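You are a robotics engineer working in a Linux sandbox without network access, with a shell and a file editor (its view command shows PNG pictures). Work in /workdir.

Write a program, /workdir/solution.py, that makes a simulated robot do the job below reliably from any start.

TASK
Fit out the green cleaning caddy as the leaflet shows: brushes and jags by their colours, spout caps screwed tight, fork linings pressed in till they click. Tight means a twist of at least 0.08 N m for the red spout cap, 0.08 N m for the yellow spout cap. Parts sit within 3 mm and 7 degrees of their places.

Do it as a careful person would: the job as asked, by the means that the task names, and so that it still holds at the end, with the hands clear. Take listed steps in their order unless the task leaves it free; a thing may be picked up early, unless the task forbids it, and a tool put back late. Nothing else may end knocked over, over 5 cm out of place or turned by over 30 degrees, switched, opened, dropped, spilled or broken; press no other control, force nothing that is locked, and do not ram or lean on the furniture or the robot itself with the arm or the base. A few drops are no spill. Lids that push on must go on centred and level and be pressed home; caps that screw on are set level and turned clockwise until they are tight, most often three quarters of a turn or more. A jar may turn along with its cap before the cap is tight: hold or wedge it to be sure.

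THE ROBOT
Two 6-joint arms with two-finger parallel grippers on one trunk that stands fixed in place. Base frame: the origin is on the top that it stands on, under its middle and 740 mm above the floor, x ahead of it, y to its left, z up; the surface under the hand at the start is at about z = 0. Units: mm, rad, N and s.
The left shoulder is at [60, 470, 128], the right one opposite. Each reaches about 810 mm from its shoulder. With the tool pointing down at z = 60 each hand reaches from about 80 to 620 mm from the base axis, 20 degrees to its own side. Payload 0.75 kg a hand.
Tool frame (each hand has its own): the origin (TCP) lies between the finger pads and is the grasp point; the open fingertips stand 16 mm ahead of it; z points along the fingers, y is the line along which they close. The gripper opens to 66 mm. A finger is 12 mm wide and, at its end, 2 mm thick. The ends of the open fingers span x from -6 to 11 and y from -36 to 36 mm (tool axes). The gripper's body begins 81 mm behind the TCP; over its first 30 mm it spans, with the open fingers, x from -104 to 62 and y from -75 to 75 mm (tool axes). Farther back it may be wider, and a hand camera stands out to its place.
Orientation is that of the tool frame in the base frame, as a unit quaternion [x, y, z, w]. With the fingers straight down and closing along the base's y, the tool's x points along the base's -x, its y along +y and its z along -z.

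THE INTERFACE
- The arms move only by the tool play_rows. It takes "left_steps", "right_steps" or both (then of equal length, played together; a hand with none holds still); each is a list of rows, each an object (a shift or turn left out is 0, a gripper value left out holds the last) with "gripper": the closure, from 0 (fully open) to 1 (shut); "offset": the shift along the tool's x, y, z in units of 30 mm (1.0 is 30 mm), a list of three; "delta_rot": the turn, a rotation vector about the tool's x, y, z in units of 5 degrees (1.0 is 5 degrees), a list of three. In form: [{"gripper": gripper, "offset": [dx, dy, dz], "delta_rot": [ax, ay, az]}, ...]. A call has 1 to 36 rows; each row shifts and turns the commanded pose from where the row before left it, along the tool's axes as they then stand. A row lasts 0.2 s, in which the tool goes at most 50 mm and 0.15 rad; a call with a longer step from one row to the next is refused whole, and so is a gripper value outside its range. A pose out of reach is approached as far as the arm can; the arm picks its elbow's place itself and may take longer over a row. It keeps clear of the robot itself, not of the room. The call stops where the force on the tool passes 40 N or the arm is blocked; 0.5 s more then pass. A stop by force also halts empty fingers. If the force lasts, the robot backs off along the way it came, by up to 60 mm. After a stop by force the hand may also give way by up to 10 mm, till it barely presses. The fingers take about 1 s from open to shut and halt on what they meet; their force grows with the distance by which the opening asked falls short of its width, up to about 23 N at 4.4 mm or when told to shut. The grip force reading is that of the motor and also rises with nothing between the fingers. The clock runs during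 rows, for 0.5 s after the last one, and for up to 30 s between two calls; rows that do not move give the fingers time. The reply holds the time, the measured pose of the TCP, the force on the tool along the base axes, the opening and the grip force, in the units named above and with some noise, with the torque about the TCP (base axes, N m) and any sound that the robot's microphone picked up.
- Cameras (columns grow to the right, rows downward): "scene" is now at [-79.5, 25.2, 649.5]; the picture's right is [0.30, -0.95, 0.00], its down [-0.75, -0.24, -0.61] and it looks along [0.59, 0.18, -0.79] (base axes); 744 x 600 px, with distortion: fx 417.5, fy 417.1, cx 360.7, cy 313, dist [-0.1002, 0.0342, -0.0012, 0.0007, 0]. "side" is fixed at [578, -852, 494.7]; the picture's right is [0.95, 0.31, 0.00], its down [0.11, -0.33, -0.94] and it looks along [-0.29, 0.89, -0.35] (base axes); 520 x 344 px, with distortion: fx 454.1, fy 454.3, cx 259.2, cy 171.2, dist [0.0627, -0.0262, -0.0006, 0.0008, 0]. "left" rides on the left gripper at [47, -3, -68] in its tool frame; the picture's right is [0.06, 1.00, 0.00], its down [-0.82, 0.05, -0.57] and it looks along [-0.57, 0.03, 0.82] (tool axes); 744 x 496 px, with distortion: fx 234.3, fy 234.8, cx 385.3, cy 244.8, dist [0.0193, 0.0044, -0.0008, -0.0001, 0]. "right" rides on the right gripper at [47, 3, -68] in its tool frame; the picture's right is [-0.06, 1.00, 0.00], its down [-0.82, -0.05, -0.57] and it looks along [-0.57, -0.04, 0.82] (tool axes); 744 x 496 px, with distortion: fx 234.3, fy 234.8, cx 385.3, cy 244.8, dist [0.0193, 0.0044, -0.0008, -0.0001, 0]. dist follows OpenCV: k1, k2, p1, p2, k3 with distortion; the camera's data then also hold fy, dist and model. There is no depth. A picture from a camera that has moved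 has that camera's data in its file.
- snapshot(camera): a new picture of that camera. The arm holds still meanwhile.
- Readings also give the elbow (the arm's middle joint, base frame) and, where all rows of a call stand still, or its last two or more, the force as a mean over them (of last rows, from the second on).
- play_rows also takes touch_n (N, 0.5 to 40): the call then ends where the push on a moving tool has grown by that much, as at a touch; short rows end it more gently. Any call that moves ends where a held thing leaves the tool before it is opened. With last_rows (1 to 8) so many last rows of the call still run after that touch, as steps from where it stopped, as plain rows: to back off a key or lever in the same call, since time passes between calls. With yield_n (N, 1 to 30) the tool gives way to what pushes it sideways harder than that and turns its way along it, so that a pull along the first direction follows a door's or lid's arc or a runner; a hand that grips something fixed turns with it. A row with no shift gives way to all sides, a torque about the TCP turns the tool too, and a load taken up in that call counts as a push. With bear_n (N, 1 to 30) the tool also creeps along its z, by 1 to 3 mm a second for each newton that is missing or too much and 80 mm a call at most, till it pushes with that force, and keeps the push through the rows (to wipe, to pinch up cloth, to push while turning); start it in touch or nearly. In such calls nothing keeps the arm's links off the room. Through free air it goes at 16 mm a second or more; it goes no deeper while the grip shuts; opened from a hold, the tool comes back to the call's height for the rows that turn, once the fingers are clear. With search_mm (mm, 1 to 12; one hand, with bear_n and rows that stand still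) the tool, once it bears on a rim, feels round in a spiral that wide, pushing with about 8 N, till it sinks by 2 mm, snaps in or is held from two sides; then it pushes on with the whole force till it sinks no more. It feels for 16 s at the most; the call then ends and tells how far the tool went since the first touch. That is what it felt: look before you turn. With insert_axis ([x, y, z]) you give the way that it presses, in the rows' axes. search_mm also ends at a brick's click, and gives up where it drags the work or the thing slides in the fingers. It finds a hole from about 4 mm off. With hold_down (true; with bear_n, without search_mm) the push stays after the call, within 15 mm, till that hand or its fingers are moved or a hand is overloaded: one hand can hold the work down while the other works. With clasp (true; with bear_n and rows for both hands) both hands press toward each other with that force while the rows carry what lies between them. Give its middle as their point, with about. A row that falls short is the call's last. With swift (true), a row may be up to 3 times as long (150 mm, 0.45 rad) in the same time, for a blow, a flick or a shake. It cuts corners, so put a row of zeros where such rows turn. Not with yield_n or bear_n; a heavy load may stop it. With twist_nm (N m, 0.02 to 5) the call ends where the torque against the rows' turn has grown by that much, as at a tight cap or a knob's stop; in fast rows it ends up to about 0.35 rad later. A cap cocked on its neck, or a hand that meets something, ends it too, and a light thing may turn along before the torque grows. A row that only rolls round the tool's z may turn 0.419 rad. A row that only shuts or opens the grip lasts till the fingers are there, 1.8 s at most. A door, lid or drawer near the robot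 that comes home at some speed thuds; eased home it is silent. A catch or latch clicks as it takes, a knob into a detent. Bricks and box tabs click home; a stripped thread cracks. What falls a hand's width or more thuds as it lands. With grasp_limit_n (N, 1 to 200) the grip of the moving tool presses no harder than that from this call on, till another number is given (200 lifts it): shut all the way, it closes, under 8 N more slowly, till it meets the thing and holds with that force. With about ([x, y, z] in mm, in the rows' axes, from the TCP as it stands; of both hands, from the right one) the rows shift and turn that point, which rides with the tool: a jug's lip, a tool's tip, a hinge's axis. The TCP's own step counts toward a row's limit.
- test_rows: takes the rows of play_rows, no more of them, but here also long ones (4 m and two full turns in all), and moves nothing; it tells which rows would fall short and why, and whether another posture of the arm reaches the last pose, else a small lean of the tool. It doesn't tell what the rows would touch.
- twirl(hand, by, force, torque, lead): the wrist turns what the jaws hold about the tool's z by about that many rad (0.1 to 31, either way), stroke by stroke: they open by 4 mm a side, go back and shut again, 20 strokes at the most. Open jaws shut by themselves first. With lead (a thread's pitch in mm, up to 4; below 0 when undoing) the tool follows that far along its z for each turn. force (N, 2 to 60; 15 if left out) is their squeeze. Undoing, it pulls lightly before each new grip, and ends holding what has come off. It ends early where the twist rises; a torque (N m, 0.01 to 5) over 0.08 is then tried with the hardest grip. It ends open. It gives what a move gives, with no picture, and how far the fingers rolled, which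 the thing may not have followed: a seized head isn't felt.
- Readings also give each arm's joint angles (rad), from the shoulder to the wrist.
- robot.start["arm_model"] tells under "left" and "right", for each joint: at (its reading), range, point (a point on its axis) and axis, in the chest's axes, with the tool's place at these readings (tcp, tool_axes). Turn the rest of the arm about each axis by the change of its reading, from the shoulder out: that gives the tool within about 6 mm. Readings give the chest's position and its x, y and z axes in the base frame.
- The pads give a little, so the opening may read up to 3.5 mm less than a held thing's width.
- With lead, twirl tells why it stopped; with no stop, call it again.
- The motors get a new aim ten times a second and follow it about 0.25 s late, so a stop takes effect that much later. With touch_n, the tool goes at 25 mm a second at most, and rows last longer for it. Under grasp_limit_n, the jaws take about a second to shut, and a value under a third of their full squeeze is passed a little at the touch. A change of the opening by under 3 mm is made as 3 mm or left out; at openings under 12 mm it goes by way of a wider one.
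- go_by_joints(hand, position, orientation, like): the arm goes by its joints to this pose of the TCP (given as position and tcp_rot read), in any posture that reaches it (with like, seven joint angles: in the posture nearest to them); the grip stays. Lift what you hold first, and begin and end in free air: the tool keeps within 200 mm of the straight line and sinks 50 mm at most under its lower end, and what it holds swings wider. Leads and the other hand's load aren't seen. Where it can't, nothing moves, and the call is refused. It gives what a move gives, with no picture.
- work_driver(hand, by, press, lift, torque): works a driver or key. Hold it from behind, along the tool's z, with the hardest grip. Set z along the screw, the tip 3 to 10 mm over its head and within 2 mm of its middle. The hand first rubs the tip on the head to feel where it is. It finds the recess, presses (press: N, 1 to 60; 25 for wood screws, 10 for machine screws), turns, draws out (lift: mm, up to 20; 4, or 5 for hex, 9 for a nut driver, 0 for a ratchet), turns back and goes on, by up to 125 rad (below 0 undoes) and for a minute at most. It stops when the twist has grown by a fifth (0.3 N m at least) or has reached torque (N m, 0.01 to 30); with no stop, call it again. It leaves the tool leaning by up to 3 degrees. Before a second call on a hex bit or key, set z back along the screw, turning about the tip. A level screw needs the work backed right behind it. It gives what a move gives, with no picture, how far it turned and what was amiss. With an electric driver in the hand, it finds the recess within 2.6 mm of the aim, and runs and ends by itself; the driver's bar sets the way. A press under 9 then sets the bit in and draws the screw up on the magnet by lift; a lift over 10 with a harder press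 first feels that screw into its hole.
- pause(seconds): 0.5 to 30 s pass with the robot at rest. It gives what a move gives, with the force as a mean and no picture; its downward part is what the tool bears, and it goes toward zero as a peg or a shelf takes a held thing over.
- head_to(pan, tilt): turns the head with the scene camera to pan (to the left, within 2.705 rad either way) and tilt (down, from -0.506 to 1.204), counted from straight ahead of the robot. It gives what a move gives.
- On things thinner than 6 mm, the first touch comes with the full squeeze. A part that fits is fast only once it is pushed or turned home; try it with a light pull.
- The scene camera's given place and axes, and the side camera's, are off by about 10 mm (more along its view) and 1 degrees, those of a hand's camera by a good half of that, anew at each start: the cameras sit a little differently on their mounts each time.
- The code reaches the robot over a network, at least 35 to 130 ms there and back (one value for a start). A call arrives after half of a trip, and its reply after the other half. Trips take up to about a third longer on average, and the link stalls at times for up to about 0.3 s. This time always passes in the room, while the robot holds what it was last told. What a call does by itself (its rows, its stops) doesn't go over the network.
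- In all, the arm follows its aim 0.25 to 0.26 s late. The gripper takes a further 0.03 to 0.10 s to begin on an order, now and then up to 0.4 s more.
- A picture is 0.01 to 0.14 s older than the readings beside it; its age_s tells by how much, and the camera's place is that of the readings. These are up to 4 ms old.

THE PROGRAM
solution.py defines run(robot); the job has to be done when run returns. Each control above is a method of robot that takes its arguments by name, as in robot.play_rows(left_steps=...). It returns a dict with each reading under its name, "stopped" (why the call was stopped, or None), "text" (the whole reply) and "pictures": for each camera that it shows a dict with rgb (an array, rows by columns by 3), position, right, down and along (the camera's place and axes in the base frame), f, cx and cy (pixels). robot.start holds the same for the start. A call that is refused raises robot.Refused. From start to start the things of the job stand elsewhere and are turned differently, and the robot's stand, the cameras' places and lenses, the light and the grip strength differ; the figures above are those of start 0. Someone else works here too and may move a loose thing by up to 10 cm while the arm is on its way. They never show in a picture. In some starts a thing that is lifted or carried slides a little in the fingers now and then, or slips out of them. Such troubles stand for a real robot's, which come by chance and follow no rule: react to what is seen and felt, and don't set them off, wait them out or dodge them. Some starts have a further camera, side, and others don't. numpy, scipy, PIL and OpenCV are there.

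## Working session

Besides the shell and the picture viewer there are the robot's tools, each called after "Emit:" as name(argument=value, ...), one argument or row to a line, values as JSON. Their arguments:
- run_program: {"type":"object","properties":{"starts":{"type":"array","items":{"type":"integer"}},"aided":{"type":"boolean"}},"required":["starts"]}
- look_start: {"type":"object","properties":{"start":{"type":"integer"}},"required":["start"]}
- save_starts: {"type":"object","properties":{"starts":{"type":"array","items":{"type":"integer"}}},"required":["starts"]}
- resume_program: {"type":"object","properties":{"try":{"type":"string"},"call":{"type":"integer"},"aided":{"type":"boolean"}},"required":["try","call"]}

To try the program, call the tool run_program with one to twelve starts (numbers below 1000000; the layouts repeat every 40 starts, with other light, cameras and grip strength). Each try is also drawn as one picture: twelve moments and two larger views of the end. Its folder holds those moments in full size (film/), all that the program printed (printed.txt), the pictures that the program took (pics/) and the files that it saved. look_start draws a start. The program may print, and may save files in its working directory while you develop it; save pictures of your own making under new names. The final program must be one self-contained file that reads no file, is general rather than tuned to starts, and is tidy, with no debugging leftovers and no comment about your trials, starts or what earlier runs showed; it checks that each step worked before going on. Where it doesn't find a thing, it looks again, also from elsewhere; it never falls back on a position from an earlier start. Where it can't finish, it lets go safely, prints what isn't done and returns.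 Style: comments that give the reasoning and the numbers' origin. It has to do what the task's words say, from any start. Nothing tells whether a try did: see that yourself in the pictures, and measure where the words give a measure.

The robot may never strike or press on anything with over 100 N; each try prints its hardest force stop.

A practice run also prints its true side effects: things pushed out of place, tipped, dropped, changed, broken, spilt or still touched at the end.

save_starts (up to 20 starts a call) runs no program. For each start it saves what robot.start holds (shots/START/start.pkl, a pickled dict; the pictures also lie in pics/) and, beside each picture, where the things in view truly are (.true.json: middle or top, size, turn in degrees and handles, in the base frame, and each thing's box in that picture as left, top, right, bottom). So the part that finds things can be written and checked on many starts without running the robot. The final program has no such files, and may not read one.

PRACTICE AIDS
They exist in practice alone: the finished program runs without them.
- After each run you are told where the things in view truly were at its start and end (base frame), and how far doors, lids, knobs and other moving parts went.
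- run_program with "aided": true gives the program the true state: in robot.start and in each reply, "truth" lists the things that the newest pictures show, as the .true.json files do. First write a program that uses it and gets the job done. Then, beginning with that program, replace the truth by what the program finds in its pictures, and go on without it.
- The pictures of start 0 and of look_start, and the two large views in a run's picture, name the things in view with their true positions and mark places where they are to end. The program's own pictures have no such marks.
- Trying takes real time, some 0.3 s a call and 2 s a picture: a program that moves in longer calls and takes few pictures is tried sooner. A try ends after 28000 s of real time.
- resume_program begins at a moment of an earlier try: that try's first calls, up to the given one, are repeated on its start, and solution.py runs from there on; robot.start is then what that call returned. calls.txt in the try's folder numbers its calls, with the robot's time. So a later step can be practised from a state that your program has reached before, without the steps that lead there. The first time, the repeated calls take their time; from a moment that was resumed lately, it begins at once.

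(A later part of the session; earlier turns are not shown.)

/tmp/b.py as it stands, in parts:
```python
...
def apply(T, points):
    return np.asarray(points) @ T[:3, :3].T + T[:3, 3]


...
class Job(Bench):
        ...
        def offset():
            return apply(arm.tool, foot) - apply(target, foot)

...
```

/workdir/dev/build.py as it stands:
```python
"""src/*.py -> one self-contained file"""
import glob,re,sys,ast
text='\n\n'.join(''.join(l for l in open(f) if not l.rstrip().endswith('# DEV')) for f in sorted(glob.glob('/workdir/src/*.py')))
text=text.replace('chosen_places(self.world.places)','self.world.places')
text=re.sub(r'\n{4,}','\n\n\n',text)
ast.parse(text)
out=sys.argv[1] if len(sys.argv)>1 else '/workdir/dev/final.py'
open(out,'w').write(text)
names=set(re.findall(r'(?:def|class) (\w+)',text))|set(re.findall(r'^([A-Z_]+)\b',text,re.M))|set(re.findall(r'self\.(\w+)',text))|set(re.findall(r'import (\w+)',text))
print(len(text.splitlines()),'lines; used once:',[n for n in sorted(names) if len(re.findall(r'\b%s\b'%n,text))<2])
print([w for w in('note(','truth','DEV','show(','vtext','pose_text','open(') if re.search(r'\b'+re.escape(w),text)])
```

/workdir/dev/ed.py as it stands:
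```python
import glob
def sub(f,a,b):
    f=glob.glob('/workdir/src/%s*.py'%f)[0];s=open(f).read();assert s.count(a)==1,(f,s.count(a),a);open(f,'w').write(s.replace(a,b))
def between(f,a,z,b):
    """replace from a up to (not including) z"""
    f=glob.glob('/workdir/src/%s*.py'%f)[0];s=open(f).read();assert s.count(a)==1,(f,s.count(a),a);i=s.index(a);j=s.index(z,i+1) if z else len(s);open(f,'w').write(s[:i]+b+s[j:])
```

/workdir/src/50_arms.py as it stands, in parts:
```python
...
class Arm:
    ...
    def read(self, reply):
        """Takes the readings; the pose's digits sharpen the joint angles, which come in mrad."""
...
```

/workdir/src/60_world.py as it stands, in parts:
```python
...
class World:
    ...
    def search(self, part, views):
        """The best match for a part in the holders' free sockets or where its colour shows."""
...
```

View /workdir/pics/a.png

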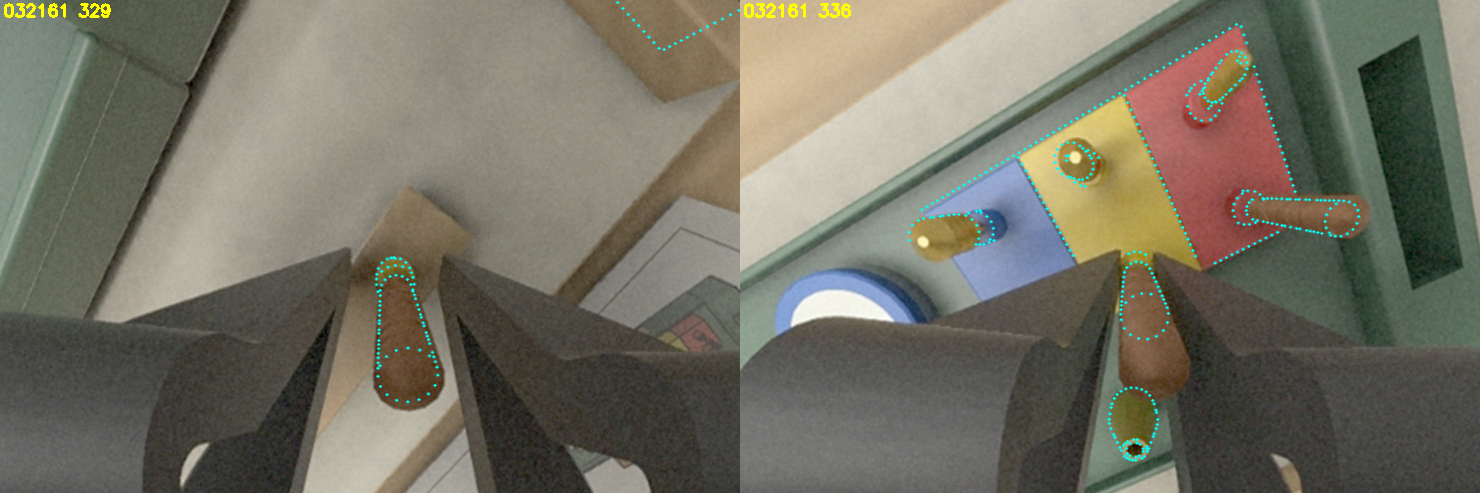

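```bash
cd /workdir/dev; python3 - <<'EOF'
import glob,re,math
rows=[]
for f in sorted(glob.glob('../runs/0[23][0-9]_start*/log.txt')):
    if int(f.split('/')[2][:3])<22: continue
    cur=None;L=open(f).read().split('\n')
    for i,l in enumerate(L):
        if '===== ' in l: cur=l.split('===== ')[1]
        m=re.search(r'down True \[([-\d.]+) ([-\d.]+) ([-\d.]+)',l)
        if m:
            x,y,z=map(float,m.groups())
            nxt=' '.join(L[i+1:i+9])
            rows.append((round(math.hypot(x,y),1),z,f.split('/')[2],l.split()[0],cur,'does not sit' in nxt))
rows.sort(reverse=True)
print(len(rows))
for r in rows[:14]: print(r)
print([r for r in rows if r[5]])
# believed slides
for f in sorted(glob.glob('../runs/03[12]_start*/log.txt')+glob.glob('../runs/02[1238]_start*/log.txt')):
    cur=None;L=open(f).read().split('\n')
    for i,l in enumerate(L):
        if '===== ' in l: cur=l.split('===== ')[1].strip()
        m=re.search(r'grip ([\d.]+) ([\d.]+) \[([^\]]*)\] \[([^\]]*)\]',l)
        if m and float(m[2])>max(float(m[1])+0.08,0.55):
            nx=next((x for x in L[i:] if ' down ' in x or 'released' in x or 'SETBACK' in x),'')
            print(f.split('/')[2],l.split()[0],cur,m[1],m[2],m[4],'->',' '.join(nx.split()[3:])[:70])
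EOF
grep -n "def grip_text" -A8 hooks.py core.py; sed -n 1,60p ../src/45_models.py | grep -n "def rod_shape" -A10
```

```text
1284
(12.6, 14.9, '023_start117', '1024', 'yellow cap', True)
(11.3, 1.5, '023_start110', '197', 'brass guide', True)
(10.2, 17.5, '023_start117', '863', 'yellow cap', True)
(9.6, 12.0, '032_start158', '228', 'brass guide', True)
(8.2, 2.9, '028_start143', '352', 'blue jag', True)
(7.1, 2.4, '022_start95', '398', 'brass guide', True)
(6.8, 0.9, '022_start95', '353', 'brass guide', True)
(6.8, 0.8, '022_start95', '310', 'brass guide', True)
(6.1, 0.1, '026_start59', '869', 'solvent bottle', False)
(5.6, 6.5, '026_start57', '1763', 'right lining', False)
(5.0, 0.3, '032_start163', '770', 'yellow cap', False)
(4.6, -0.1, '023_start110', '751', 'yellow cap', False)
(4.6, -0.4, '022_start100', '544', 'red cap', False)
(4.5, 0.0, '022_start95', '1295', 'rod handle', False)
[(12.6, 14.9, '023_start117', '1024', 'yellow cap', True), (11.3, 1.5, '023_start110', '197', 'brass guide', True), (10.2, 17.5, '023_start117', '863', 'yellow cap', True), (9.6, 12.0, '032_start158', '228', 'brass guide', True), (8.2, 2.9, '028_start143', '352', 'blue jag', True), (7.1, 2.4, '022_start95', '398', 'brass guide', True), (6.8, 0.9, '022_start95', '353', 'brass guide', True), (6.8, 0.8, '022_start95', '310', 'brass guide', True), (3.5, -0.5, '022_start95', '499', 'patch tin', True), (2.0, -7.5, '023_start116', '1107', 'red cap', True), (1.9, 0.3, '024_start40', '217', 'red cap', True), (1.4, -6.2, '023_start116', '947', 'red cap', True), (1.4, -7.6, '023_start116', '915', 'red cap', True), (1.2, -7.1, '023_start116', '823', 'red cap', True), (0.9, -0.2, '023_start117', '681', 'yellow cap', True), (0.8, -0.6, '031_start154', '525', 'red cap', True), (0.7, 0.8, '023_start116',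 '638', 'red cap', True), (0.6, 4.0, '026_start54', '560', 'blue brush', True), (0.6, 0.8, '023_start117', '1382', 'yellow cap', True), (0.6, -6.3, '023_start116', '882', 'red cap', True), (0.1, 2.9, '032_start161', '342', 'yellow brush', True)]
021_start50 527 red cap 0.59 0.91 -2.8 -0.2 -3.0 | -0.7 0.1 -0.7 -> released [-1.2 -0.8 -1.0 | 0.2 -0.1 0.1]
021_start52 487 solvent bottle 0.56 0.73 -0.1 -0.8 -3.0 | -8.2 -5.4 1.1 -> released [-2.1 -1.5 -0.1 | 0.5 -0.3 -0.1]
021_start54 1591 right fork 0.73 0.89 0.3 -0.0 4.1 | 0.0 0.5 -0.1 -> down True [-2.7 0.1 0.4 | -0.1 0.0 0.1] [0.4 0.5 0.9]
021_start68 101 tip block 0.85 0.94 0.1 0.2 0.5 | 9.8 -0.1 -0.1 -> released [-1.2 -0.8 1.6 | 0.1 -0.5 -0.1]
021_start68 485 solvent bottle 0.46 0.80 4.2 -0.1 8.4 | 0.7 0.5 -0.1 -> released [0.4 -2.8 -0.5 | 0.3 -0.1 0.0]
021_start68 512 solvent bottle 0.57 0.81 0.6 0.2 2.5 | -0.1 -0.3 -0.0 -> down True [-0.0 0.2 -0.6 | -0.3 -0.1 -0.0] [ 5.1 -3.3 0.6]
021_start68 863 right fork 0.63 0.84 -2.0 -0.0 5.0 | -0.2 -0.4 0.0 -> down True [0.9 -1.5 -0.4 | -0.1 -0.1 -0.1] [ 0.9 -0.6 -0.4]
021_start69 486 red cap 0.74 0.91 -0.9 0.0 0.3 | 0.1 -2.3 -0.4 -> down True [-0.9 -0.4 0.5 | 0.0 0.4 0.0] [-3.6 -0.1 3. ]
021_start74 764 right fork 0.74 0.86 0.9 0.4 2.5 | -0.3 -0.7 -0.2 -> down True [0.1 0.7 1.8 | -0.0 0.1 -0.0] [-0.7 2.2 -0.1]
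021_start89 468 oil bottle 0.78 0.93 -1.9 0.3 -1.0 | 1.5 -0.3 -0.4 -> down True [0.7 -0.6 0.3 | -0.0 -0.2 0.0] [ 0.9 -0.5 -1.5]
021_start89 933 right lining 0.57 0.77 -0.6 0.2 7.8 | -0.6 0.7 -0.2 -> down True [-3.2 2.1 -0.4 | -0.1 -0.1 0.2] [-1.7 1.5 0.3]
022_start56 469 solvent bottle 0.61 0.81 -3.3 -0.1 3.6 | 0.8 -4.3 -1.1 -> released [0.6 -0.1 -0.0 | 0.0 0.2 -0.1]
022_start57 310 yellow jag 0.66 0.76 -0.1 -0.1 2.2 | -1.4 -19.9 -0.6 -> down True [-0.8 -1.4 3.5 | 0.2 -0.3 -0.0] [-4. 2.1 11. ]
022_start57 407 yellow brush 0.66 0.76 0.5 0.0 1.0 | -0.1 -3.3 -0.1 -> down True [-0.3 -0.6 3.6 | 0.1 0.1 -0.0] [ 0.5 -1. 1.9]
022_start57 634 red cap 0.75 0.87 1.4 0.1 -4.3 | 0.0 5.1 -0.3 -> down True [-0.7 0.2 -1.8 | -0.4 -0.2 0.0] [ 3.2 -2. 1.6]
022_start57 790 rod handle 0.37 0.77 10.4 -0.1 7.8 | -0.3 0.3 -0.7 -> down True [1.4 -2.9 0.3 | -0.3 -0.4 0.0] [1.7 1.8 3.2]
022_start58 413 solvent bottle 0.45 0.82 2.0 -0.1 5.0 | 0.2 0.8 0.0 -> released [-0.3 0.1 -0.1 | -0.0 -0.1 0.0]
022_start58 1000 right lining 0.75 0.92 -1.2 0.0 6.4 | 0.4 0.1 -0.0 -> down True [4.2 0.0 -0.1 | 0.0 0.1 0.1] [-1.2 1.8 -1.2]
022_start61 160 patch tin 0.73 0.91 -1.6 0.1 -2.1 | 0.6 -0.1 0.6 -> down True [-0.6 -0.5 1.1 | -0.1 -0.0 -0.0] [-0.8 1.4 0.7]
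022_start62 465 solvent bottle 0.42 0.75 1.6 -0.2 -0.1 | -2.7 -0.3 0.2 -> released [-0.0 0.0 0.5 | -0.1 -0.1 0.2]
022_start62 807 yellow cap 0.72 0.83 1.5 0.0 0.6 | -0.3 -0.3 0.0 -> released [-0.2 -0.3 -0.1 | 0.1 -0.1 0.4]
022_start62 1152 right lining 0.75 0.97 0.9 -0.5 0.3 | -7.9 0.0 1.1 -> released [-0.1 -0.4 0.8 | 0.1 0.1 -0.2]
022_start63 666 yellow cap 0.74 0.84 -1.7 0.0 0.7 | 0.2 0.9 -0.3 -> released [-1.2 -0.2 -0.3 | 0.1 -0.4 -0.2]
022_start95 127 brass guide 0.56 0.74 -0.1 -0.2 -0.0 | 0.4 9.5 -0.9 -> down False [-1.1 -1.5 14.0 | -0.1 -0.1 -0.0] [-12.1 7.7 6.7]
022_start95 150 brass guide 0.56 0.89 -1.4 -0.2 -1.8 | -0.8 20.4 1.0 -> down False [6.8 -3.0 21.2 | -0.3 -0.5 0.0] [ 1.6 -4. 1.4]
022_start95 376 brass guide 0.37 0.80 0.1 -0.1 14.3 | -0.2 1.5 -0.0 -> down True [-7.1 -0.2 2.4 | 0.5 0.5 0.0] [-0.8 -0.2 -0.1]
022_start95 443 brass guide 0.64 0.78 -0.2 0.2 -0.0 | -1.9 -5.8 -0.4 -> down True [-1.8 0.4 2.2 | 0.1 0.1 0.0] [-3.6 2.7 -1.2]
022_start95 522 patch tin 0.60 0.90 -3.9 0.2 2.7 | -0.0 6.5 -0.3 -> down True [2.8 3.2 -1.4 | -0.0 -0.2 0.0] [ 0. 0.3 -1.3]
022_start95 739 blue jag 0.63 0.83 0.2 -0.1 -0.8 | 0.2 10.8 -0.1 -> down False [0.5 -2.5 17.2 | -0.6 0.0 0.0] [ 1.3 -4.4 6.3]
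023_start105 737 right fork 0.77 0.88 -0.9 0.2 -0.1 | 0.7 -0.0 0.3 -> down True [0.9 -0.7 0.3 | -0.2 -0.1 -0.2] [ 0.3 -0.4 1.6]
023_start110 878 right fork 0.64 0.92 -1.5 0.1 14.5 | 0.2 -2.0 0.5 -> down True [-1.2 0.5 -0.7 | -0.1 -0.1 -0.1] [ 0.8 -1.1 -1.2]
023_start112 211 brass guide 0.81 0.90 -0.4 -0.1 0.2 | -0.2 6.1 0.6 -> down True [0.3 -2.5 0.5 | 0.1 -0.4 -0.0] [ 1.8 -1.3 2.1]
023_start112 884 right fork 0.73 0.87 -0.6 -0.0 4.2 | 0.1 0.1 -0.0 -> down True [0.7 0.0 -0.1 | 0.2 0.0 -0.0] [ 2.2 -4.5 3.9]
023_start112 1018 right lining 0.62 0.71 -0.2 0.1 4.3 | -0.0 -0.1 -0.1 -> down True [-0.1 0.9 -1.0 | 0.1 0.1 -0.0] [ 1.1 -1. -0.4]
023_start113 124 brass guide 0.71 0.88 -2.1 -0.0 -0.4 | -0.1 4.0 0.3 -> down True [-0.4 -4.2 0.0 | 0.1 -0.0 -0.0] [-2.6 0.4 2. ]
023_start115 426 solvent bottle 0.47 0.60 -0.3 0.4 1.7 | -1.4 -6.5 -0.7 -> released [0.7 -0.4 -0.7 | 0.0 0.3 0.2]
023_start115 455 solvent bottle 0.69 0.77 -2.1 0.1 -0.4 | -0.5 0.8 -0.2 -> down True [-0.9 0.2 -0.5 | 0.1 0.1 0.4] [-2.2 1.4 3.1]
023_start116 710 red cap 0.57 0.74 -1.1 -0.1 -0.7 | -0.1 -21.8 0.2 -> down False [-3.4 -14.1 15.8 | 1.3 1.6 0.0] [ 3.5 -3.2 4.6]
023_start116 749 red cap 0.72 0.83 2.8 -0.1 -8.8 | -1.3 6.0 -0.3 -> down False [6.7 0.2 22.3 | 2.9 1.8 0.1] [ 2.8 -2.5 4.1]
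023_start116 1281 left fork 0.48 0.83 -1.7 -0.0 11.8 | -0.1 0.1 0.0 -> down True [-0.8 -0.8 0.8 | -0.1 0.0 -0.2] [-2.7 1.6 -2. ]
023_start116 1583 solvent bottle 0.40 0.74 1.3 0.4 5.9 | -0.4 -4.3 -0.1 -> released [0.3 0.0 -0.0 | -0.0 0.1 -0.1]
023_start117 975 yellow cap 0.76 0.87 -0.4 -0.0 -1.1 | -0.8 -9.6 -0.2 -> down True [12.6 0.8 14.9 | 1.3 -0.8 0.0] [ 7.2 -9. 4.2]
023_start117 1102 yellow cap 0.62 0.77 -0.9 -0.1 -2.5 | 0.7 -14.4 -0.4 -> down False [0.3 -4.1 18.2 | 2.7 1.9 0.0] [ 0.2 -3.5 3.9]
023_start54 106 tip block 0.50 0.92 0.8 -0.1 8.8 | 0.6 1.6 -0.1 -> down True [1.1 0.2 0.2 | -0.1 -0.3 -0.0] [-2.4 1.4 2.2]
023_start54 892 right lining 0.69 0.77 -0.8 0.1 4.2 | 0.0 -0.6 -0.1 -> down True [0.3 -0.2 -1.6 | -0.2 -0.1 0.0] [-1.7 1. 2.5]
023_start95 223 patch tin 0.46 0.93 1.9 0.1 10.9 | 0.3 -1.4 0.2 -> down True [1.2 0.8 -0.4 | -0.3 -0.2 0.0] [ 1.8 -1.6 3.2]
028_start133 480 solvent bottle 0.70 0.83 -1.9 0.2 1.2 | 1.3 0.8 -0.1 -> down True [0.1 -0.2 0.3 | -0.2 -0.1 0.1] [ 1.5 -2.7 0.1]
028_start133 659 yellow cap 0.64 0.77 -2.4 -0.2 -1.6 | -0.1 -0.3 1.4 -> released [0.4 0.4 0.0 | -0.2 0.1 -0.2]
028_start133 818 left fork 0.73 0.81 -0.4 -0.1 1.6 | -0.5 0.1 0.2 -> down True [-0.6 0.0 -1.2 | -0.0 0.0 -0.1] [ 3. -1.5 0. ]
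028_start135 561 red cap 0.54 0.94 5.2 -0.0 3.0 | 1.0 -0.3 -0.9 -> down True [0.4 -0.8 -0.1 | -0.3 0.0 -0.0] [ 5.2 -2.7 1.3]
028_start135 654 yellow cap 0.50 0.69 2.2 -0.0 1.4 | -0.4 -0.7 -0.2 -> down True [-1.7 2.3 -0.5 | -0.5 -0.1 0.0] [ 2.4 -1.3 1.3]
028_start137 806 left fork 0.49 0.68 -0.8 0.6 11.7 | -1.0 15.5 0.4 -> down False [0.4 0.8 38.3 | -0.1 -0.1 -0.0] [-5.5 0.3 4.2]
028_start137 873 left fork 0.62 0.88 0.2 -0.4 5.8 | 1.1 -14.3 0.0 -> down False [5.9 -0.3 31.2 | -0.2 -0.3 0.2] [-2.1 0.2 2.5]
028_start137 940 left fork 0.61 0.88 1.8 -0.0 -3.5 | -0.5 16.9 -0.1 -> down True [2.0 -0.0 -0.3 | -0.1 0.0 -0.2] [-4.9 0.6 -0.9]
028_start138 450 oil bottle 0.66 0.91 -0.0 -0.3 4.3 | 0.1 -0.3 0.3 -> released [-0.3 0.1 0.1 | -0.1 0.1 -0.0]
028_start138 583 red cap 0.77 0.87 -0.6 -0.0 -1.2 | -0.7 0.4 0.7 -> down True [0.3 -0.5 -1.0 | 0.1 0.1 0.0] [-3.3 2.9 3.3]
028_start138 679 yellow cap 0.78 0.90 -0.8 0.0 -0.6 | -0.2 0.3 -0.2 -> down True [-0.3 0.3 -1.1 | -0.2 -0.0 -0.0] [ 0.7 -1.1 2.9]
028_start138 836 right fork 0.58 0.86 -2.1 0.0 6.7 | -0.1 -0.6 0.0 -> down True [-0.0 -1.3 -0.7 | -0.2 -0.3 -0.0] [ 0.9 -0.6 0.2]
028_start138 973 right lining 0.59 0.94 1.6 0.0 3.8 | -0.1 1.3 -0.2 -> released [0.3 -0.1 -0.3 | -0.0 0.1 -0.1]
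028_start139 830 left lining 0.72 0.80 -0.2 0.1 1.3 | -0.7 -1.0 0.1 -> down True [-0.0 0.6 -1.7 | -0.1 -0.3 -0.1] [ 3.3 -0.8 4.3]
028_start141 319 yellow brush 0.54 0.73 0.6 -0.1 0.2 | 0.4 -5.5 -0.2 -> down True [-0.0 -0.2 2.4 | 0.1 -0.0 -0.0] [-3.8 0.2 -0.8]
028_start141 646 right fork 0.45 0.66 -3.0 -0.1 11.8 | 1.0 14.1 1.7 -> down False [-3.7 0.7 44.9 | 1.1 0.3 0.4] [0.2 2.6 2.1]
028_start141 664 right fork 0.59 0.79 -0.3 -0.5 9.1 | 0.1 2.3 -1.1 -> down False [-2.1 2.0 35.6 | -0.1 -0.5 0.3] [0.4 1.4 4.2]
028_start141 683 right fork 0.63 0.83 -0.1 0.2 0.6 | 0.7 12.2 0.6 -> down False [-11.5 -0.5 20.7 | -0.6 -0.3 -0.6] [-1.1 1.2 2.2]
028_start141 752 right fork 0.54 0.77 2.9 -0.2 -0.1 | -0.8 -16.3 -1.1 -> released [-0.4 0.7 0.6 | -0.2 0.0 0.0]
028_start141 779 right fork 0.73 0.90 1.5 0.1 10.3 | -0.1 -0.9 0.2 -> down False [4.8 3.7 33.8 | -1.2 -0.8 0.9] [2. 1.5 2.3]
028_start141 841 right fork 0.59 0.80 -1.2 0.0 -1.2 | 0.7 16.2 -0.4 -> down False [8.8 0.6 31.6 | -1.0 -0.9 0.7] [2.8 0.6 1.8]
028_start141 908 right fork 0.75 0.93 -1.2 -0.1 -0.2 | 0.4 20.4 0.5 -> SETBACK the arm can't go that way
028_start142 125 tip block 0.55 0.92 -2.4 -0.0 1.3 | -0.0 -1.3 0.1 -> released [-0.0 -0.1 -0.0 | 0.0 0.0 -0.0]
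028_start142 442 solvent bottle 0.51 0.75 1.0 -0.2 0.6 | -1.2 0.3 0.3 -> released [-0.1 0.0 -0.1 | -0.0 -0.0 -0.1]
028_start142 950 right fork 0.61 0.72 -1.6 0.1 -0.0 | 0.7 -7.2 -0.2 -> down True [-0.4 -1.2 0.3 | -0.5 -0.5 0.2] [ 0.1 2.2 -3.3]
028_start142 1062 right lining 0.49 0.85 1.1 0.2 4.2 | 11.5 1.3 -6.8 -> released [0.4 -0.2 -0.0 | 0.1 0.1 0.1]
028_start143 319 blue jag 0.73 0.84 -2.0 -0.1 3.8 | -0.6 -1.7 0.2 -> down False [-0.1 -1.5 19.9 | -0.0 0.1 0.0] [-0.3 -3.6 4.7]
031_start145 124 brass guide 0.47 0.88 9.5 0.3 12.0 | -1.0 -3.6 0.6 -> released [-0.8 0.0 -0.4 | 0.0 -0.2 0.5]
031_start145 666 left fork 0.43 0.90 -6.1 -0.1 19.7 | 0.1 -2.1 0.2 -> down True [0.3 0.1 -1.1 | -0.1 -0.2 -0.2] [ 5.5 -0.8 0. ]
031_start145 708 right fork 0.78 0.87 -0.8 -0.1 0.7 | -0.9 -0.6 0.7 -> down True [0.2 0.3 1.2 | 0.0 -0.2 0.0] [ 0.5 0.2 -2.4]
031_start147 688 rod handle 0.33 0.77 13.1 -0.2 8.5 | 0.0 -1.9 -0.4 -> down True [-2.4 1.4 0.3 | -0.2 -0.3 -0.0] [-2.3 -0.8 0.4]
031_start147 770 right fork 0.66 0.85 -2.2 0.1 4.8 | -0.1 0.2 -0.0 -> down True [-1.5 -0.5 0.1 | -0.2 -0.1 0.2] [-0.1 0.9 -0.1]
031_start147 873 left lining 0.68 0.78 2.1 -0.0 4.7 | 0.1 2.5 -0.2 -> down True [-1.3 0.8 0.6 | -0.2 -0.3 0.3] [ 3.3 -1.3 3.1]
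031_start148 119 tip block 0.49 0.91 0.8 0.3 -1.0 | 3.4 -11.8 0.9 -> released [-1.5 -2.1 0.9 | -0.2 -0.3 0.3]
031_start149 92 tip block 0.84 0.95 1.5 0.0 0.6 | 0.2 0.0 0.2 -> down True [0.4 0.1 -0.7 | -0.1 0.2 -0.0] [ 1.7 -1.8 -1.7]
031_start150 715 yellow cap 0.42 0.71 -2.0 -0.0 -0.1 | -0.0 0.6 0.2 -> down True [0.6 0.6 0.8 | -0.2 -0.1 -0.0] [1.7 2.6 1.8]
031_start150 848 right fork 0.79 0.96 -0.5 0.0 1.1 | -0.2 1.0 0.8 -> down True [-2.3 -0.6 0.7 | -0.5 -0.2 -0.3] [ 2.4 -2. 0. ]
031_start151 753 right fork 0.62 0.81 -1.4 0.0 6.1 | 0.0 0.8 -0.0 -> down True [0.2 0.3 -0.3 | -0.2 0.0 0.0] [0.3 0.1 3.3]
031_start152 519 solvent bottle 0.48 0.84 1.5 0.2 5.8 | -0.5 1.9 0.1 -> down True [1.0 1.0 -1.0 | -0.3 -0.4 0.1] [ 5.4 -2.5 -1.8]
031_start153 767 right fork 0.63 0.91 -1.1 -0.0 7.7 | -0.1 -1.2 -0.2 -> down False [-0.5 1.1 38.7 | -0.6 -0.6 0.4] [-1.4 2.7 2.6]
031_start153 824 right fork 0.66 0.84 -1.1 0.4 2.9 | -0.7 12.5 0.4 -> down False [-4.7 -1.9 29.5 | -0.7 -0.2 -0.7] [-0.8 -3.7 4.6]
031_start153 976 left lining 0.69 0.82 1.9 0.0 3.3 | -0.6 0.8 -0.3 -> down True [-0.2 0.3 1.4 | 0.1 -0.6 -0.0] [-2.8 -0.2 2.3]
031_start154 377 solvent bottle 0.68 0.77 2.3 0.0 0.2 | 0.3 -0.1 0.4 -> released [-0.0 0.7 -0.5 | -0.1 -0.0 -0.4]
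031_start154 752 right fork 0.74 0.91 -1.1 0.1 1.7 | -1.2 -1.0 0.5 -> down True [2.1 0.2 -0.3 | -0.5 -0.6 -0.4] [-0.3 -1.8 7.7]
031_start154 929 right lining 0.65 0.74 0.0 0.3 1.5 | -0.1 -0.6 -0.2 -> down True [0.6 0.2 -1.1 | -0.1 -0.2 -0.0] [-0.1 -1. 1.4]
031_start155 128 brass guide 0.44 0.74 -2.4 0.3 -0.9 | 0.3 0.2 0.2 -> released [-1.2 -0.3 -0.4 | 0.1 -0.4 0.1]
032_start156 445 solvent bottle 0.42 0.79 -0.4 0.3 5.6 | -0.1 0.2 -0.1 -> released [-0.1 0.1 -0.2 | -0.0 -0.0 0.0]
032_start156 700 yellow cap 0.64 0.93 -3.2 0.0 1.3 | 0.8 3.7 -1.2 -> down True [-0.4 0.4 -1.4 | -0.2 -0.3 -0.0] [ 0.7 -0.6 -0.4]
032_start156 972 left lining 0.62 0.75 -0.1 0.1 6.0 | -0.3 1.8 -0.0 -> down True [-1.8 -1.5 -0.3 | -0.1 -0.4 0.2] [-2.4 0.7 1.2]
032_start157 440 solvent bottle 0.65 0.81 0.1 0.1 3.0 | -0.3 0.2 -0.0 -> released [-0.1 0.0 -0.1 | -0.1 0.0 -0.1]
032_start157 769 rod handle 0.66 0.75 -2.2 0.0 0.4 | -0.6 -0.4 0.5 -> down True [-0.2 -0.2 0.7 | -0.2 -0.4 0.0] [ 2.8 -0.3 0.2]
032_start158 538 solvent bottle 0.54 0.75 -4.4 0.6 -2.4 | 7.6 2.3 9.3 -> released [-0.6 -0.2 -0.0 | 0.1 -0.2 -0.2]
032_start158 575 solvent bottle 0.70 0.79 1.9 0.3 0.8 | -0.4 0.1 -0.3 -> released [1.0 -0.3 -0.0 | -0.0 0.4 -0.0]
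032_start158 829 rod handle 0.37 0.88 14.2 0.0 15.3 | -0.6 2.0 -0.8 -> down True [0.6 0.4 -0.5 | -0.0 -0.0 -0.0] [-0.9 1.7 -0.6]
032_start159 829 left lining 0.50 0.96 -1.0 -0.1 10.0 | -0.2 1.4 -0.0 -> released [0.0 -0.6 -0.1 | 0.3 -0.0 0.2]
032_start160 218 patch tin 0.58 0.90 3.0 0.1 4.7 | -0.7 -2.0 -0.9 -> down True [-0.5 0.2 0.2 | 0.0 -0.1 0.0] [ 0.3 0.9 -0.2]
032_start160 910 right lining 0.45 0.64 1.1 -0.0 8.6 | -0.3 0.3 0.0 -> down False [2.0 -0.2 8.1 | -0.8 0.1 -0.4] [ 1.6 -6.6 3.7]
032_start161 91 tip block 0.69 0.93 0.1 0.4 -0.3 | 9.8 0.3 -0.1 -> released [-0.1 0.4 -0.1 | -0.0 -0.1 -0.1]
032_start161 336 yellow brush 0.67 0.79 -4.1 0.6 11.6 | -0.9 -3.3 -0.3 -> down True [-0.1 -0.1 2.9 | 0.1 0.2 0.0] [ 0. -0.2 2. ]
032_start162 461 oil bottle 0.71 0.91 -3.0 -0.1 6.4 | -0.4 -0.6 0.3 -> down True [0.4 -0.8 0.6 | -0.1 0.0 -0.0] [-1.3 4.5 -1.1]
032_start163 408 blue brush 0.60 0.81 2.7 -0.5 -5.0 | -0.4 -1.4 -0.0 -> down True [-0.4 -0.0 6.8 | -0.1 -0.1 -0.0] [-1.2 0.3 8.5]
032_start165 700 rod handle 0.70 0.78 -1.8 0.0 0.3 | 0.4 0.3 0.3 -> down True [-0.2 -0.1 -0.3 | -0.3 -0.3 -0.0] [ 4.5 -2.7 0.2]
032_start167 784 left fork 0.77 0.88 -0.4 0.0 1.0 | -0.1 0.3 -0.2 -> down True [-0.2 0.6 -0.2 | 0.1 0.0 -0.1] [ 4.8 -0.8 -1. ]
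032_start167 1053 right lining 0.58 0.73 1.3 0.0 4.9 | -0.3 0.6 -0.0 -> down True [0.5 0.7 0.7 | -0.2 -0.1 0.1] [ 2.5 -5.8 5.3]
hooks.py:26:def grip_text(arm,grip):
hooks.py-27-    pad=shift(*arm.pinch.pad);v=unstep(inv(pad)@grip@inv(arm.taken)@pad)
hooks.py-28-    return '[%.1f %.1f %.1f | %.1f %.1f %.1f]'%(*v[:3],*np.degrees(v[3:]))
hooks.py-29-def vtext(v): return '[%.1f %.1f %.1f | %.1f %.1f %.1f]'%(*v[:3],*np.degrees(v[3:]))
hooks.py-30-def chosen_places(places):
hooks.py-31-    try: only=_json.load(open('/workdir/dev/only.json')).get(str(START[0]))
hooks.py-32-    except Exception: only=None
hooks.py-33-    return [p for p in places if not only or any(o in p.name for o in only)]
hooks.py-34-START=[0]
60:def rod_shape(colour, neck, neck_top, head, head_top, tip, metal):
```

```bash
cd /workdir/dev; cat > /tmp/e.py <<'EOF'
from ed import sub
sub('60', '''        if slid.score > max(match.score + (0.02 if arm.strained else 0.08), 0.55):
''', '''        margin = 0.02 if arm.strained else 0.08
        if arm.held.kind.slender:  # seen from its end, a rod's outline is much the same however far it sticks out
            margin += 0.025 * np.linalg.norm(apply(slid.pose, arm.pinch.point) - apply(match.pose, arm.pinch.point))
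        if slid.score > max(match.score + margin, 0.55):
''')
sub('90', '''        return offset()[2] < min(place.kind.glide, place.depth - 3.5) or rim is not None and rim - offset()[2] > place.depth - 3
''', '''        if np.hypot(*offset()[:2]) > 6.5:  # further off than any error: it has gone down beside its pin or neck
            return False
        return offset()[2] < min(place.kind.glide, place.depth - 3.5) or rim is not None and rim - offset()[2] > place.depth - 3
''')
EOF
PYTHONPATH=. python3 /tmp/e.py; python3 - <<'EOF'
import glob,re,math
# strained slender cases where the slid fit was accepted
for f in sorted(glob.glob('../runs/03[12]_start*/log.txt')+glob.glob('../runs/02[1238]_start*/log.txt')):
    cur=None;L=open(f).read().split('\n');strained=False
    for i,l in enumerate(L):
        if '===== ' in l: cur=l.split('===== ')[1].strip()
        if ' shut ' in l: strained=False
        if 'down False' in l: strained=True
        m=re.search(r'grip ([\d.]+) ([\d.]+) \[([^\]]*)\] \[([^\]]*)\]',l)
        if m and cur and ('jag' in cur or 'brush' in cur) and strained:
            nx=next((x for x in L[i:] if ' down ' in x or 'released' in x or 'SETBACK' in x),'')
            print(f.split('/')[2],l.split()[0],cur,m[1],m[2],m[3],'//',m[4],'->',' '.join(nx.split()[3:])[:40])
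EOF
```

```text
022_start62 333 yellow brush 0.68 0.68 -0.4 0.1 -0.6 | 0.3 -3.0 -0.1 // -0.2 0.1 -1.0 | 0.5 -4.0 0.0 -> down False [-0.0 -2.5 15.1 | -0.1 0.0 0.
022_start62 346 yellow brush 0.68 0.68 -0.4 0.1 -0.6 | 0.3 -3.1 -0.1 // -0.2 0.1 -0.9 | 0.4 -4.0 0.0 -> down False [1.9 -1.3 15.6 | -0.1 0.2 0.0
022_start62 358 yellow brush 0.67 0.69 -0.3 0.1 -0.7 | 0.2 -3.1 -0.0 // -0.2 0.1 -0.9 | 0.4 -4.1 0.1 -> down False [0.5 -1.3 14.8 | -0.5 -0.0 0.
022_start62 373 yellow brush 0.75 0.75 -0.9 0.1 -0.2 | 0.1 -2.6 -0.0 // -0.6 0.1 -0.5 | 0.2 -3.5 0.0 -> released [-0.9 -0.4 -0.3 | 0.3 -0.1 -0.3
022_start95 570 red jag 0.78 0.82 -0.2 0.1 -0.2 | -0.2 1.0 0.1 // -0.4 0.1 0.3 | -0.1 2.7 0.1 -> down False [1.6 -1.9 14.2 | -0.2 -0.3 0.
022_start95 583 red jag 0.81 0.81 -0.2 -0.1 0.1 | -0.4 0.4 0.2 // -0.3 -0.0 0.5 | -0.4 1.9 0.2 -> down False [3.0 -1.5 14.4 | -0.3 0.0 0.0
022_start95 594 red jag 0.81 0.80 -0.5 0.0 -0.0 | -0.3 -0.9 0.1 // -0.1 -0.0 -0.7 | -0.4 -2.2 0.2 -> down False [2.8 -4.2 14.3 | -0.5 -0.4 0.
022_start95 607 red jag 0.86 0.85 -0.5 -0.1 -0.2 | -0.3 -0.6 0.2 // -0.2 -0.1 -0.9 | -0.4 -1.6 0.4 -> released [0.0 -0.1 -0.1 | 0.1 0.0 0.2]
022_start95 727 blue jag 0.76 0.79 -1.0 0.0 -0.5 | -0.1 -1.1 0.0 // -1.8 0.1 0.5 | -0.2 -0.9 -0.3 -> down False [0.4 -5.0 15.7 | -0.7 -0.0 0.
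022_start95 739 blue jag 0.63 0.83 0.4 -0.3 0.5 | -0.1 0.8 0.1 // 0.2 -0.1 -0.8 | 0.2 10.8 -0.1 -> down False [0.5 -2.5 17.2 | -0.6 0.0 0.0
022_start95 751 blue jag 0.86 0.85 0.3 -0.0 -0.3 | -0.2 1.4 0.1 // 0.4 -0.0 -0.5 | -0.2 1.4 0.2 -> down False [0.4 -1.2 17.2 | -0.6 -0.2 -0
022_start95 763 blue jag 0.85 0.86 0.1 -0.0 -0.3 | -0.0 2.2 0.0 // -0.0 0.0 0.0 | -0.0 2.8 -0.1 -> released [0.0 -0.1 0.1 | 0.0 -0.0 0.0]
022_start95 839 blue jag 0.72 0.76 -0.2 -0.0 -0.4 | 0.2 0.2 -0.3 // -0.1 -0.0 -0.7 | 0.0 -0.1 -0.1 -> down True [0.8 1.6 3.5 | -0.1 -0.3 -0.0]
023_start107 474 blue brush 0.71 0.74 0.3 0.0 -0.7 | -0.2 -0.4 -0.0 // 0.8 0.0 2.6 | -0.6 -4.7 -0.1 -> down True [-0.5 0.1 2.4 | -0.1 -0.2 -0.0
023_start112 445 yellow brush 0.69 0.68 0.4 -0.1 -0.6 | -0.1 -1.0 0.0 // 0.8 -0.1 -1.2 | -0.2 -1.8 0.0 -> down False [-0.1 -0.2 15.6 | 0.0 0.0 -0.
023_start112 456 yellow brush 0.68 0.67 0.4 -0.1 -0.7 | -0.1 -1.1 0.0 // 0.7 -0.1 -1.1 | -0.2 -1.7 -0.0 -> down True [0.9 0.0 1.5 | 0.0 0.0 -0.0] [
028_start140 263 blue jag 0.77 0.80 -0.3 0.0 -0.2 | -0.0 -0.6 0.0 // -1.2 0.0 1.4 | -0.0 -0.2 0.1 -> down False [1.0 -1.6 15.5 | -0.6 -0.3 -0
028_start140 274 blue jag 0.78 0.80 0.1 0.0 -0.2 | -0.1 0.1 0.0 // 0.7 0.0 -1.5 | -0.2 -0.0 0.1 -> down False [-0.3 -1.5 16.3 | -0.4 -0.3 -
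028_start140 285 blue jag 0.81 0.79 0.1 0.0 -0.5 | -0.1 0.2 -0.0 // 0.7 0.1 -1.6 | -0.2 -0.2 0.0 -> down False [2.3 -2.8 17.3 | -0.4 -0.1 -0
028_start140 297 blue jag 0.75 0.77 0.2 0.1 -0.3 | -0.1 0.3 -0.0 // -0.2 0.1 0.5 | -0.2 0.7 -0.1 -> released [0.4 -0.9 0.1 | 0.2 0.1 0.1]
028_start143 331 blue jag 0.84 0.85 -0.3 -0.1 0.3 | 0.5 -1.0 0.1 // -0.7 -0.1 0.9 | 0.6 -0.8 0.3 -> down True [-8.2 -0.4 2.9 | 0.4 0.3 0.0] 
032_start165 305 red brush 0.69 0.65 -0.1 0.1 0.1 | -0.1 0.2 0.0 // -0.3 0.2 0.6 | -0.2 -0.2 0.1 -> down True [1.0 0.4 0.9 | -0.2 -0.2 -0.0]
032_start167 357 yellow brush 0.63 0.70 -0.4 -0.1 0.1 | -0.0 -3.1 0.0 // 0.2 -0.1 -0.8 | -0.1 -4.6 0.1 -> down False [0.9 -1.4 15.2 | -0.3 0.0 -0.
032_start167 367 yellow brush 0.69 0.69 -0.0 -0.0 -0.1 | 0.0 -0.8 -0.0 // 0.0 -0.0 -0.2 | 0.0 -1.2 -0.0 -> down True [1.2 -1.5 3.9 | -0.0 -0.3 -0.0
```

```bash
cd /workdir/dev; python3 build.py /tmp/b.py; sed -n 1,330p /tmp/b.py
```

```text
2560 lines; used once: ['numpy']
[]
"""Fits out the green cleaning caddy as its leaflet shows.

1. The head's camera finds the caddy. Both hand cameras then view it from several postures, which
   gives the arms' joint errors and the caddy's place to about a millimetre.
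2. The loose parts are found by fitting models of their shapes and colours to the hands' pictures.
3. Place by place, in the leaflet's order, a part is looked at again, gripped, put down and
   regripped where one grasp won't do, and felt into its hole with a light push. Caps are twirled
   until the twist rises; linings are pressed until they click.
4. Each step is checked by eye, by touch or by ear, and a setback leads to a new look and another
   go. At the end the whole caddy is looked over, and the hands move clear.
"""

import collections
import contextlib
import functools
import itertools
import re

import cv2
import numpy as np
from scipy.sparse.csgraph import dijkstra
from scipy.spatial import ConvexHull
from scipy.spatial.transform import Rotation

cv2.setNumThreads(1)


# ======================================================================================
# Poses (4 x 4 matrices, mm and rad) and solids made of convex pieces
# ======================================================================================

EX, EY, EZ = np.eye(3)
DEG = np.pi / 180


def unit(v):
    v = np.asarray(v, float)
    return v / np.maximum(np.linalg.norm(v, axis=-1, keepdims=True), 1e-12)


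def shift(x=0.0, y=0.0, z=0.0):
    T = np.eye(4)
    T[:3, 3] = x, y, z
    return T


def turn(rotvec):
    T = np.eye(4)
    T[:3, :3] = cv2.Rodrigues(np.asarray(rotvec, float))[0]
    return T


def rot_x(angle):
    return turn(EX * angle)


def rot_y(angle):
    return turn(EY * angle)


def rot_z(angle):
    return turn(EZ * angle)


def step(v):
    """The pose for six numbers: a shift and a rotation vector."""
    T = turn(v[3:6])
    T[:3, 3] = v[:3]
    return T


def unstep(T):
    return np.r_[T[:3, 3], Rotation.from_matrix(T[:3, :3]).as_rotvec()]


def inv(T):
    U = T.copy()
    U[..., :3, :3] = np.swapaxes(T[..., :3, :3], -1, -2)
    U[..., :3, 3:] = -U[..., :3, :3] @ T[..., :3, 3:]
    return U


def apply(T, points):
    return np.asarray(points) @ T[:3, :3].T + T[:3, 3]


def nudged(T, v):
    """T shifted and turned about its own origin, both along the outer frame's axes."""
    U = turn(v[3:6]) @ T
    U[:3, 3] = T[:3, 3] + v[:3]
    return U


def difference(A, B):
    """The six numbers v for which nudged(B, v) is A."""
    return np.r_[A[:3, 3] - B[:3, 3], Rotation.from_matrix(A[:3, :3] @ B[:3, :3].T).as_rotvec()]


def apart(A, B):
    """Distance and angle between two poses."""
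    v = difference(A, B)
    return np.linalg.norm(v[:3]), np.linalg.norm(v[3:])


def angle_between(a, b):
    return np.arccos(np.clip(unit(a) @ unit(b), -1, 1))


def swing(a, b):
    """The smallest rotation vector that turns direction a into direction b."""
    return unit(np.cross(a, b)) * angle_between(a, b)


class Piece:
    """A convex body: its corners, its face planes (n, d with n.x + d <= 0 inside) and colour."""

    def __init__(self, corners, colour=None):
        self.corners = np.asarray(corners, float)
        self.colour = colour
        self.hull = ConvexHull(self.corners)
        _, first = np.unique(np.round(self.hull.equations, 4) + 0.0, axis=0, return_index=True)
        self.planes = self.hull.equations[first]
        self.centre = (self.corners.min(0) + self.corners.max(0)) / 2
        self.radius = np.linalg.norm(self.corners - self.centre, axis=1).max()

    def distance(self, points):
        """Signed distance; near an outer edge it errs on the short, safe side."""
        return (points @ self.planes[:, :3].T + self.planes[:, 3]).max(-1)

    def fences(self):
        """Planes that touch the piece: its faces, and a fan of them round every sharp edge."""
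        fans = [unit(n + (m - n) * share) for _, _, n, m in self.edges() if n @ m < 0.8 for share in (0.3, 0.5, 0.7)]
        normals = unit(np.unique(np.round(list(self.planes[:, :3]) + fans, 3) + 0.0, axis=0))
        return np.c_[normals, -(self.corners @ normals.T).max(0)]

    def gap(self, poses, other):
        """The distance to another piece at each of some poses in its frame; never too long."""
        def beyond(fences, corners):
            return (fences @ corners).min(2).max(1)
        ours, theirs = (np.c_[piece.corners, np.ones(len(piece.corners))].T for piece in (self, other))
        return np.maximum(beyond(other.fences, poses @ ours), beyond(self.fences, inv(poses) @ theirs))

    def hides(self, eye, points, margin):
        """Which sight lines from the eye to the points pass through the piece, grown by margin."""
        near = self.planes[:, :3] @ eye + self.planes[:, 3] - margin
        far = points @ self.planes[:, :3].T + self.planes[:, 3] - margin
        with np.errstate(divide="ignore", invalid="ignore"):
            crossing = near / (near - far)
        enter = np.where(near > 0, np.where(far < 0, crossing, 2.0), 0.0).max(1)
        leave = np.where((near <= 0) & (far > 0), crossing, 1.0).min(1)
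        return enter < leave

    def top(self, xy, pose):
        """The height over these places of the piece at a pose; minus infinity beside it."""
        planes = self.planes @ inv(pose)
        up = planes[planes[:, 2] > 0.01]
        z = (-(xy @ up[:, :2].T + up[:, 3]) / up[:, 2]).min(1)
        return np.where((np.c_[xy, z] @ planes[:, :3].T + planes[:, 3]).max(1) < 0.01, z, -np.inf)

    def scatter(self, spacing):
        """Points spread evenly over the faces, and their normals."""
        a, b, c = self.corners[self.hull.simplices].transpose(1, 0, 2)
        run = np.cumsum(np.linalg.norm(np.cross(b - a, c - a), axis=1) / 2)
        ranks = np.arange(0.5, max(run[-1] / spacing ** 2, 8))
        face = np.searchsorted(run, ranks / (ranks[-1] + 0.5) * run[-1])
        shares = np.outer(ranks, (0.7549, 0.5698)) % 1  # steps by the plastic number never bunch up
        shares = np.where(shares.sum(1, keepdims=True) > 1, 1 - shares, shares)
        return a[face] + shares[:, :1] * (b - a)[face] + shares[:, 1:] * (c - a)[face], self.hull.equations[face, :3]

    def edges(self):
        """Each edge as its two ends and the normals of the two faces that meet in it."""
        normals = self.hull.equations[:, :3]
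        for i, neighbours in enumerate(self.hull.neighbors):
            for k, j in enumerate(neighbours):
                if j > i and normals[i] @ normals[j] < 0.9999:
                    a, b = self.corners[np.delete(self.hull.simplices[i], k)]
                    yield a, b, normals[i], normals[j]


def box(xs, ys, zs, colour=None, bevel=0.0):
    corners = np.array(list(itertools.product(xs, ys, zs)), float)
    if bevel:
        inward = np.sign(corners.mean(0) - corners) * bevel
        corners = np.vstack([corners + inward * keep for keep in 1 - np.eye(3)])
    return Piece(corners, colour)


def prism(outline, ys, colour=None):
    """A convex outline in x and z, drawn out along y."""
    return Piece([(x, y, z) for x, z in outline for y in ys], colour)


def ring(radius, z, at=(0, 0), sides=24):
    angles = np.arange(sides) * 2 * np.pi / sides
    radius = radius * 2 / (1 + np.cos(np.pi / sides))  # as much outside the circle as inside
    return np.c_[at[0] + radius * np.cos(angles), at[1] + radius * np.sin(angles), np.full(sides, z)]


def lathe(profile, colour=None, at=(0, 0), sides=24):
    """A convex profile of (radius, z) turned about the vertical."""
    return Piece(np.vstack([ring(r, z, at, sides) for r, z in profile]), colour)


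def rectangle(centre, size, z):
    signs = np.array([(-1, -1), (1, -1), (1, 1), (-1, 1)])
    return np.c_[np.add(centre, signs * np.divide(size, 2)), np.full(4, z)]


class Mark:
    """An outline on a face (a hole's rim, a label) or, with two points, a single line."""

    def __init__(self, points, normal, colour=None):
        self.points, self.normal, self.colour = np.asarray(points, float), unit(normal), colour

    def covers(self, points):
        sides = np.cross(np.roll(self.points, -1, 0) - self.points, points[:, None] - self.points) @ self.normal
        return (np.abs((points - self.points[0]) @ self.normal) < 0.1) & ((sides > 0).all(1) | (sides < 0).all(1))

    def edges(self):
        count = len(self.points)
        for i in range(count if count > 2 else 1):
            yield self.points[i], self.points[(i + 1) % count], self.normal, self.normal


Edges = collections.namedtuple("Edges", "points spans face1 face2 sharp")


class Solid:
    """Convex pieces and marks, with sample points along every edge that a picture may show.

    An edge shows where it is the outline as seen from the camera. If it is sharp it shows
    between two visible faces too, unless `rounded` says that the real edges are eased.
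    """

    def __init__(self, pieces, marks=(), spacing=2.0, rounded=False):
        self.pieces, self.marks = list(pieces), list(marks)
        self.corners = np.vstack([piece.corners for piece in self.pieces])
        self.centre = (self.corners.min(0) + self.corners.max(0)) / 2
        self.radius = np.linalg.norm(self.corners - self.centre, axis=1).max()
        self.spacing, self.rounded = spacing, rounded

    def edges(self):
        rows = []
        for owner in self.pieces + self.marks:
            is_mark = isinstance(owner, Mark)
            for a, b, n1, n2 in owner.edges():
                length = np.linalg.norm(b - a)
                count = max(1, round(length / self.spacing))
                sharp = is_mark or (n1 @ n2 < 0.6 and not self.rounded)
                rows += [(*(a + (b - a) * (k + 0.5) / count), *((b - a) / count), *n1, *n2, sharp, is_mark)
                         for k in range(count)]
        rows = np.array(rows)
        # A seam where one piece lies against another is no edge of the whole.
        buried = np.zeros(len(rows), bool)
        for face, other in ((6, 9), (9, 6)):
            n, m = rows[:, face:face + 3], rows[:, other:other + 3]
            inward = -unit(m - n * (m * n).sum(1, keepdims=True))
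            buried |= self.distance(rows[:, :3] + 0.2 * n + 0.05 * inward) < 0
        rows = rows[~buried | (rows[:, 13] > 0)]
        return Edges(*(part.copy() for part in np.split(rows[:, :12], 4, axis=1)), rows[:, 12] > 0)

    def distance(self, points):
        return np.min([piece.distance(points) for piece in self.pieces], axis=0)

    def skin(self):
        """Some 600 points on the surface, with their normals and the index of their colour."""
        spacing = np.sqrt(sum(piece.hull.area for piece in self.pieces) / 600)
        scattered = [piece.scatter(spacing) for piece in self.pieces]
        colours = np.concatenate([[COLOURS.index(piece.colour)] * len(points) for piece, (points, _) in zip(self.pieces, scattered)])
        points, normals = map(np.vstack, zip(*scattered))
        for mark in self.marks:
            if mark.colour:
                colours[mark.covers(points)] = COLOURS.index(mark.colour)
        bare = self.distance(points + 0.3 * normals) > 0
        return points[bare], normals[bare], colours[bare]

    def hides(self, eye, points, margin):
        hidden = np.zeros(len(points), bool)
        rays = unit(points - eye)
        for piece in self.pieces:
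            to_centre = piece.centre - eye
            close = to_centre @ to_centre - (rays @ to_centre) ** 2 < (piece.radius + abs(margin)) ** 2
            if close.any():
                hidden[close] |= piece.hides(eye, points[close], margin)
        return hidden

    def seen_from(self, eye):
        """Indices of the edge samples that show from an eye given in the solid's frame."""
        edges = self.edges
        rays = unit(eye - edges.points)
        a, b = np.einsum("ij,ij->i", rays, edges.face1), np.einsum("ij,ij->i", rays, edges.face2)
        shown = np.flatnonzero((a * b < 0) | (edges.sharp & (np.minimum(a, b) > 0.12)))
        return shown[~self.hides(eye, edges.points[shown], -0.3)]

    def moved(self, pose):
        return Solid([Piece(apply(pose, piece.corners), piece.colour) for piece in self.pieces])

    def gaps(self, poses, obstacles, cap):
        """For each pose, the least distance to some (solid, pose) pairs; exact only from -1 to cap."""
        gap = np.full(len(poses), float(cap))
        centres = np.array([(*piece.centre, 1) for piece in self.pieces])
        radii = np.array([piece.radius for piece in self.pieces])
        middles = (poses @ np.r_[self.centre, 1])[:, :3]
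        for solid, at in obstacles:
            close = np.linalg.norm(middles - apply(at, solid.centre), axis=1) < self.radius + solid.radius + cap
            close = np.flatnonzero(close & (gap > -1))
            local = inv(at) @ poses[close]
            spheres = np.swapaxes(local @ centres.T, 1, 2)[..., :3]
            for other in solid.pieces if len(close) else ():
                least = other.distance(spheres) - radii
                for k in np.flatnonzero(least.min(0) < cap):
                    near = (least[:, k] < gap[close]) & (gap[close] > -1)
                    if near.any():
                        gap[close[near]] = np.minimum(gap[close[near]], self.pieces[k].gap(local[near], other))
        return gap


# ======================================================================================
# The arms' kinematics. Joint angles are those of the right arm; the left one reads its
# waist and its two rolls with the opposite sign. Lengths are those of robot.start["arm_model"].
# ======================================================================================

HANDS = ("left", "right")
SHOULDER = {"left": np.array([60.0, 470.0, 128.0]), "right": np.array([60.0, -470.0, 128.0])}
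JOINT_SIGNS = {"left": np.array([-1, 1, 1, -1, 1, -1]), "right": np.ones(6)}
# test_rows holds a waist back at 1.34 rad toward the middle and 1.08 rad outward, to keep the arm off the trunk.
JOINT_RANGE = {hand: np.array([waist, (-1.815, 1.222), (0.035, 3.107), (-3.054, 3.054), (-1.833, 2.199), (-3.054, 3.054)])
```

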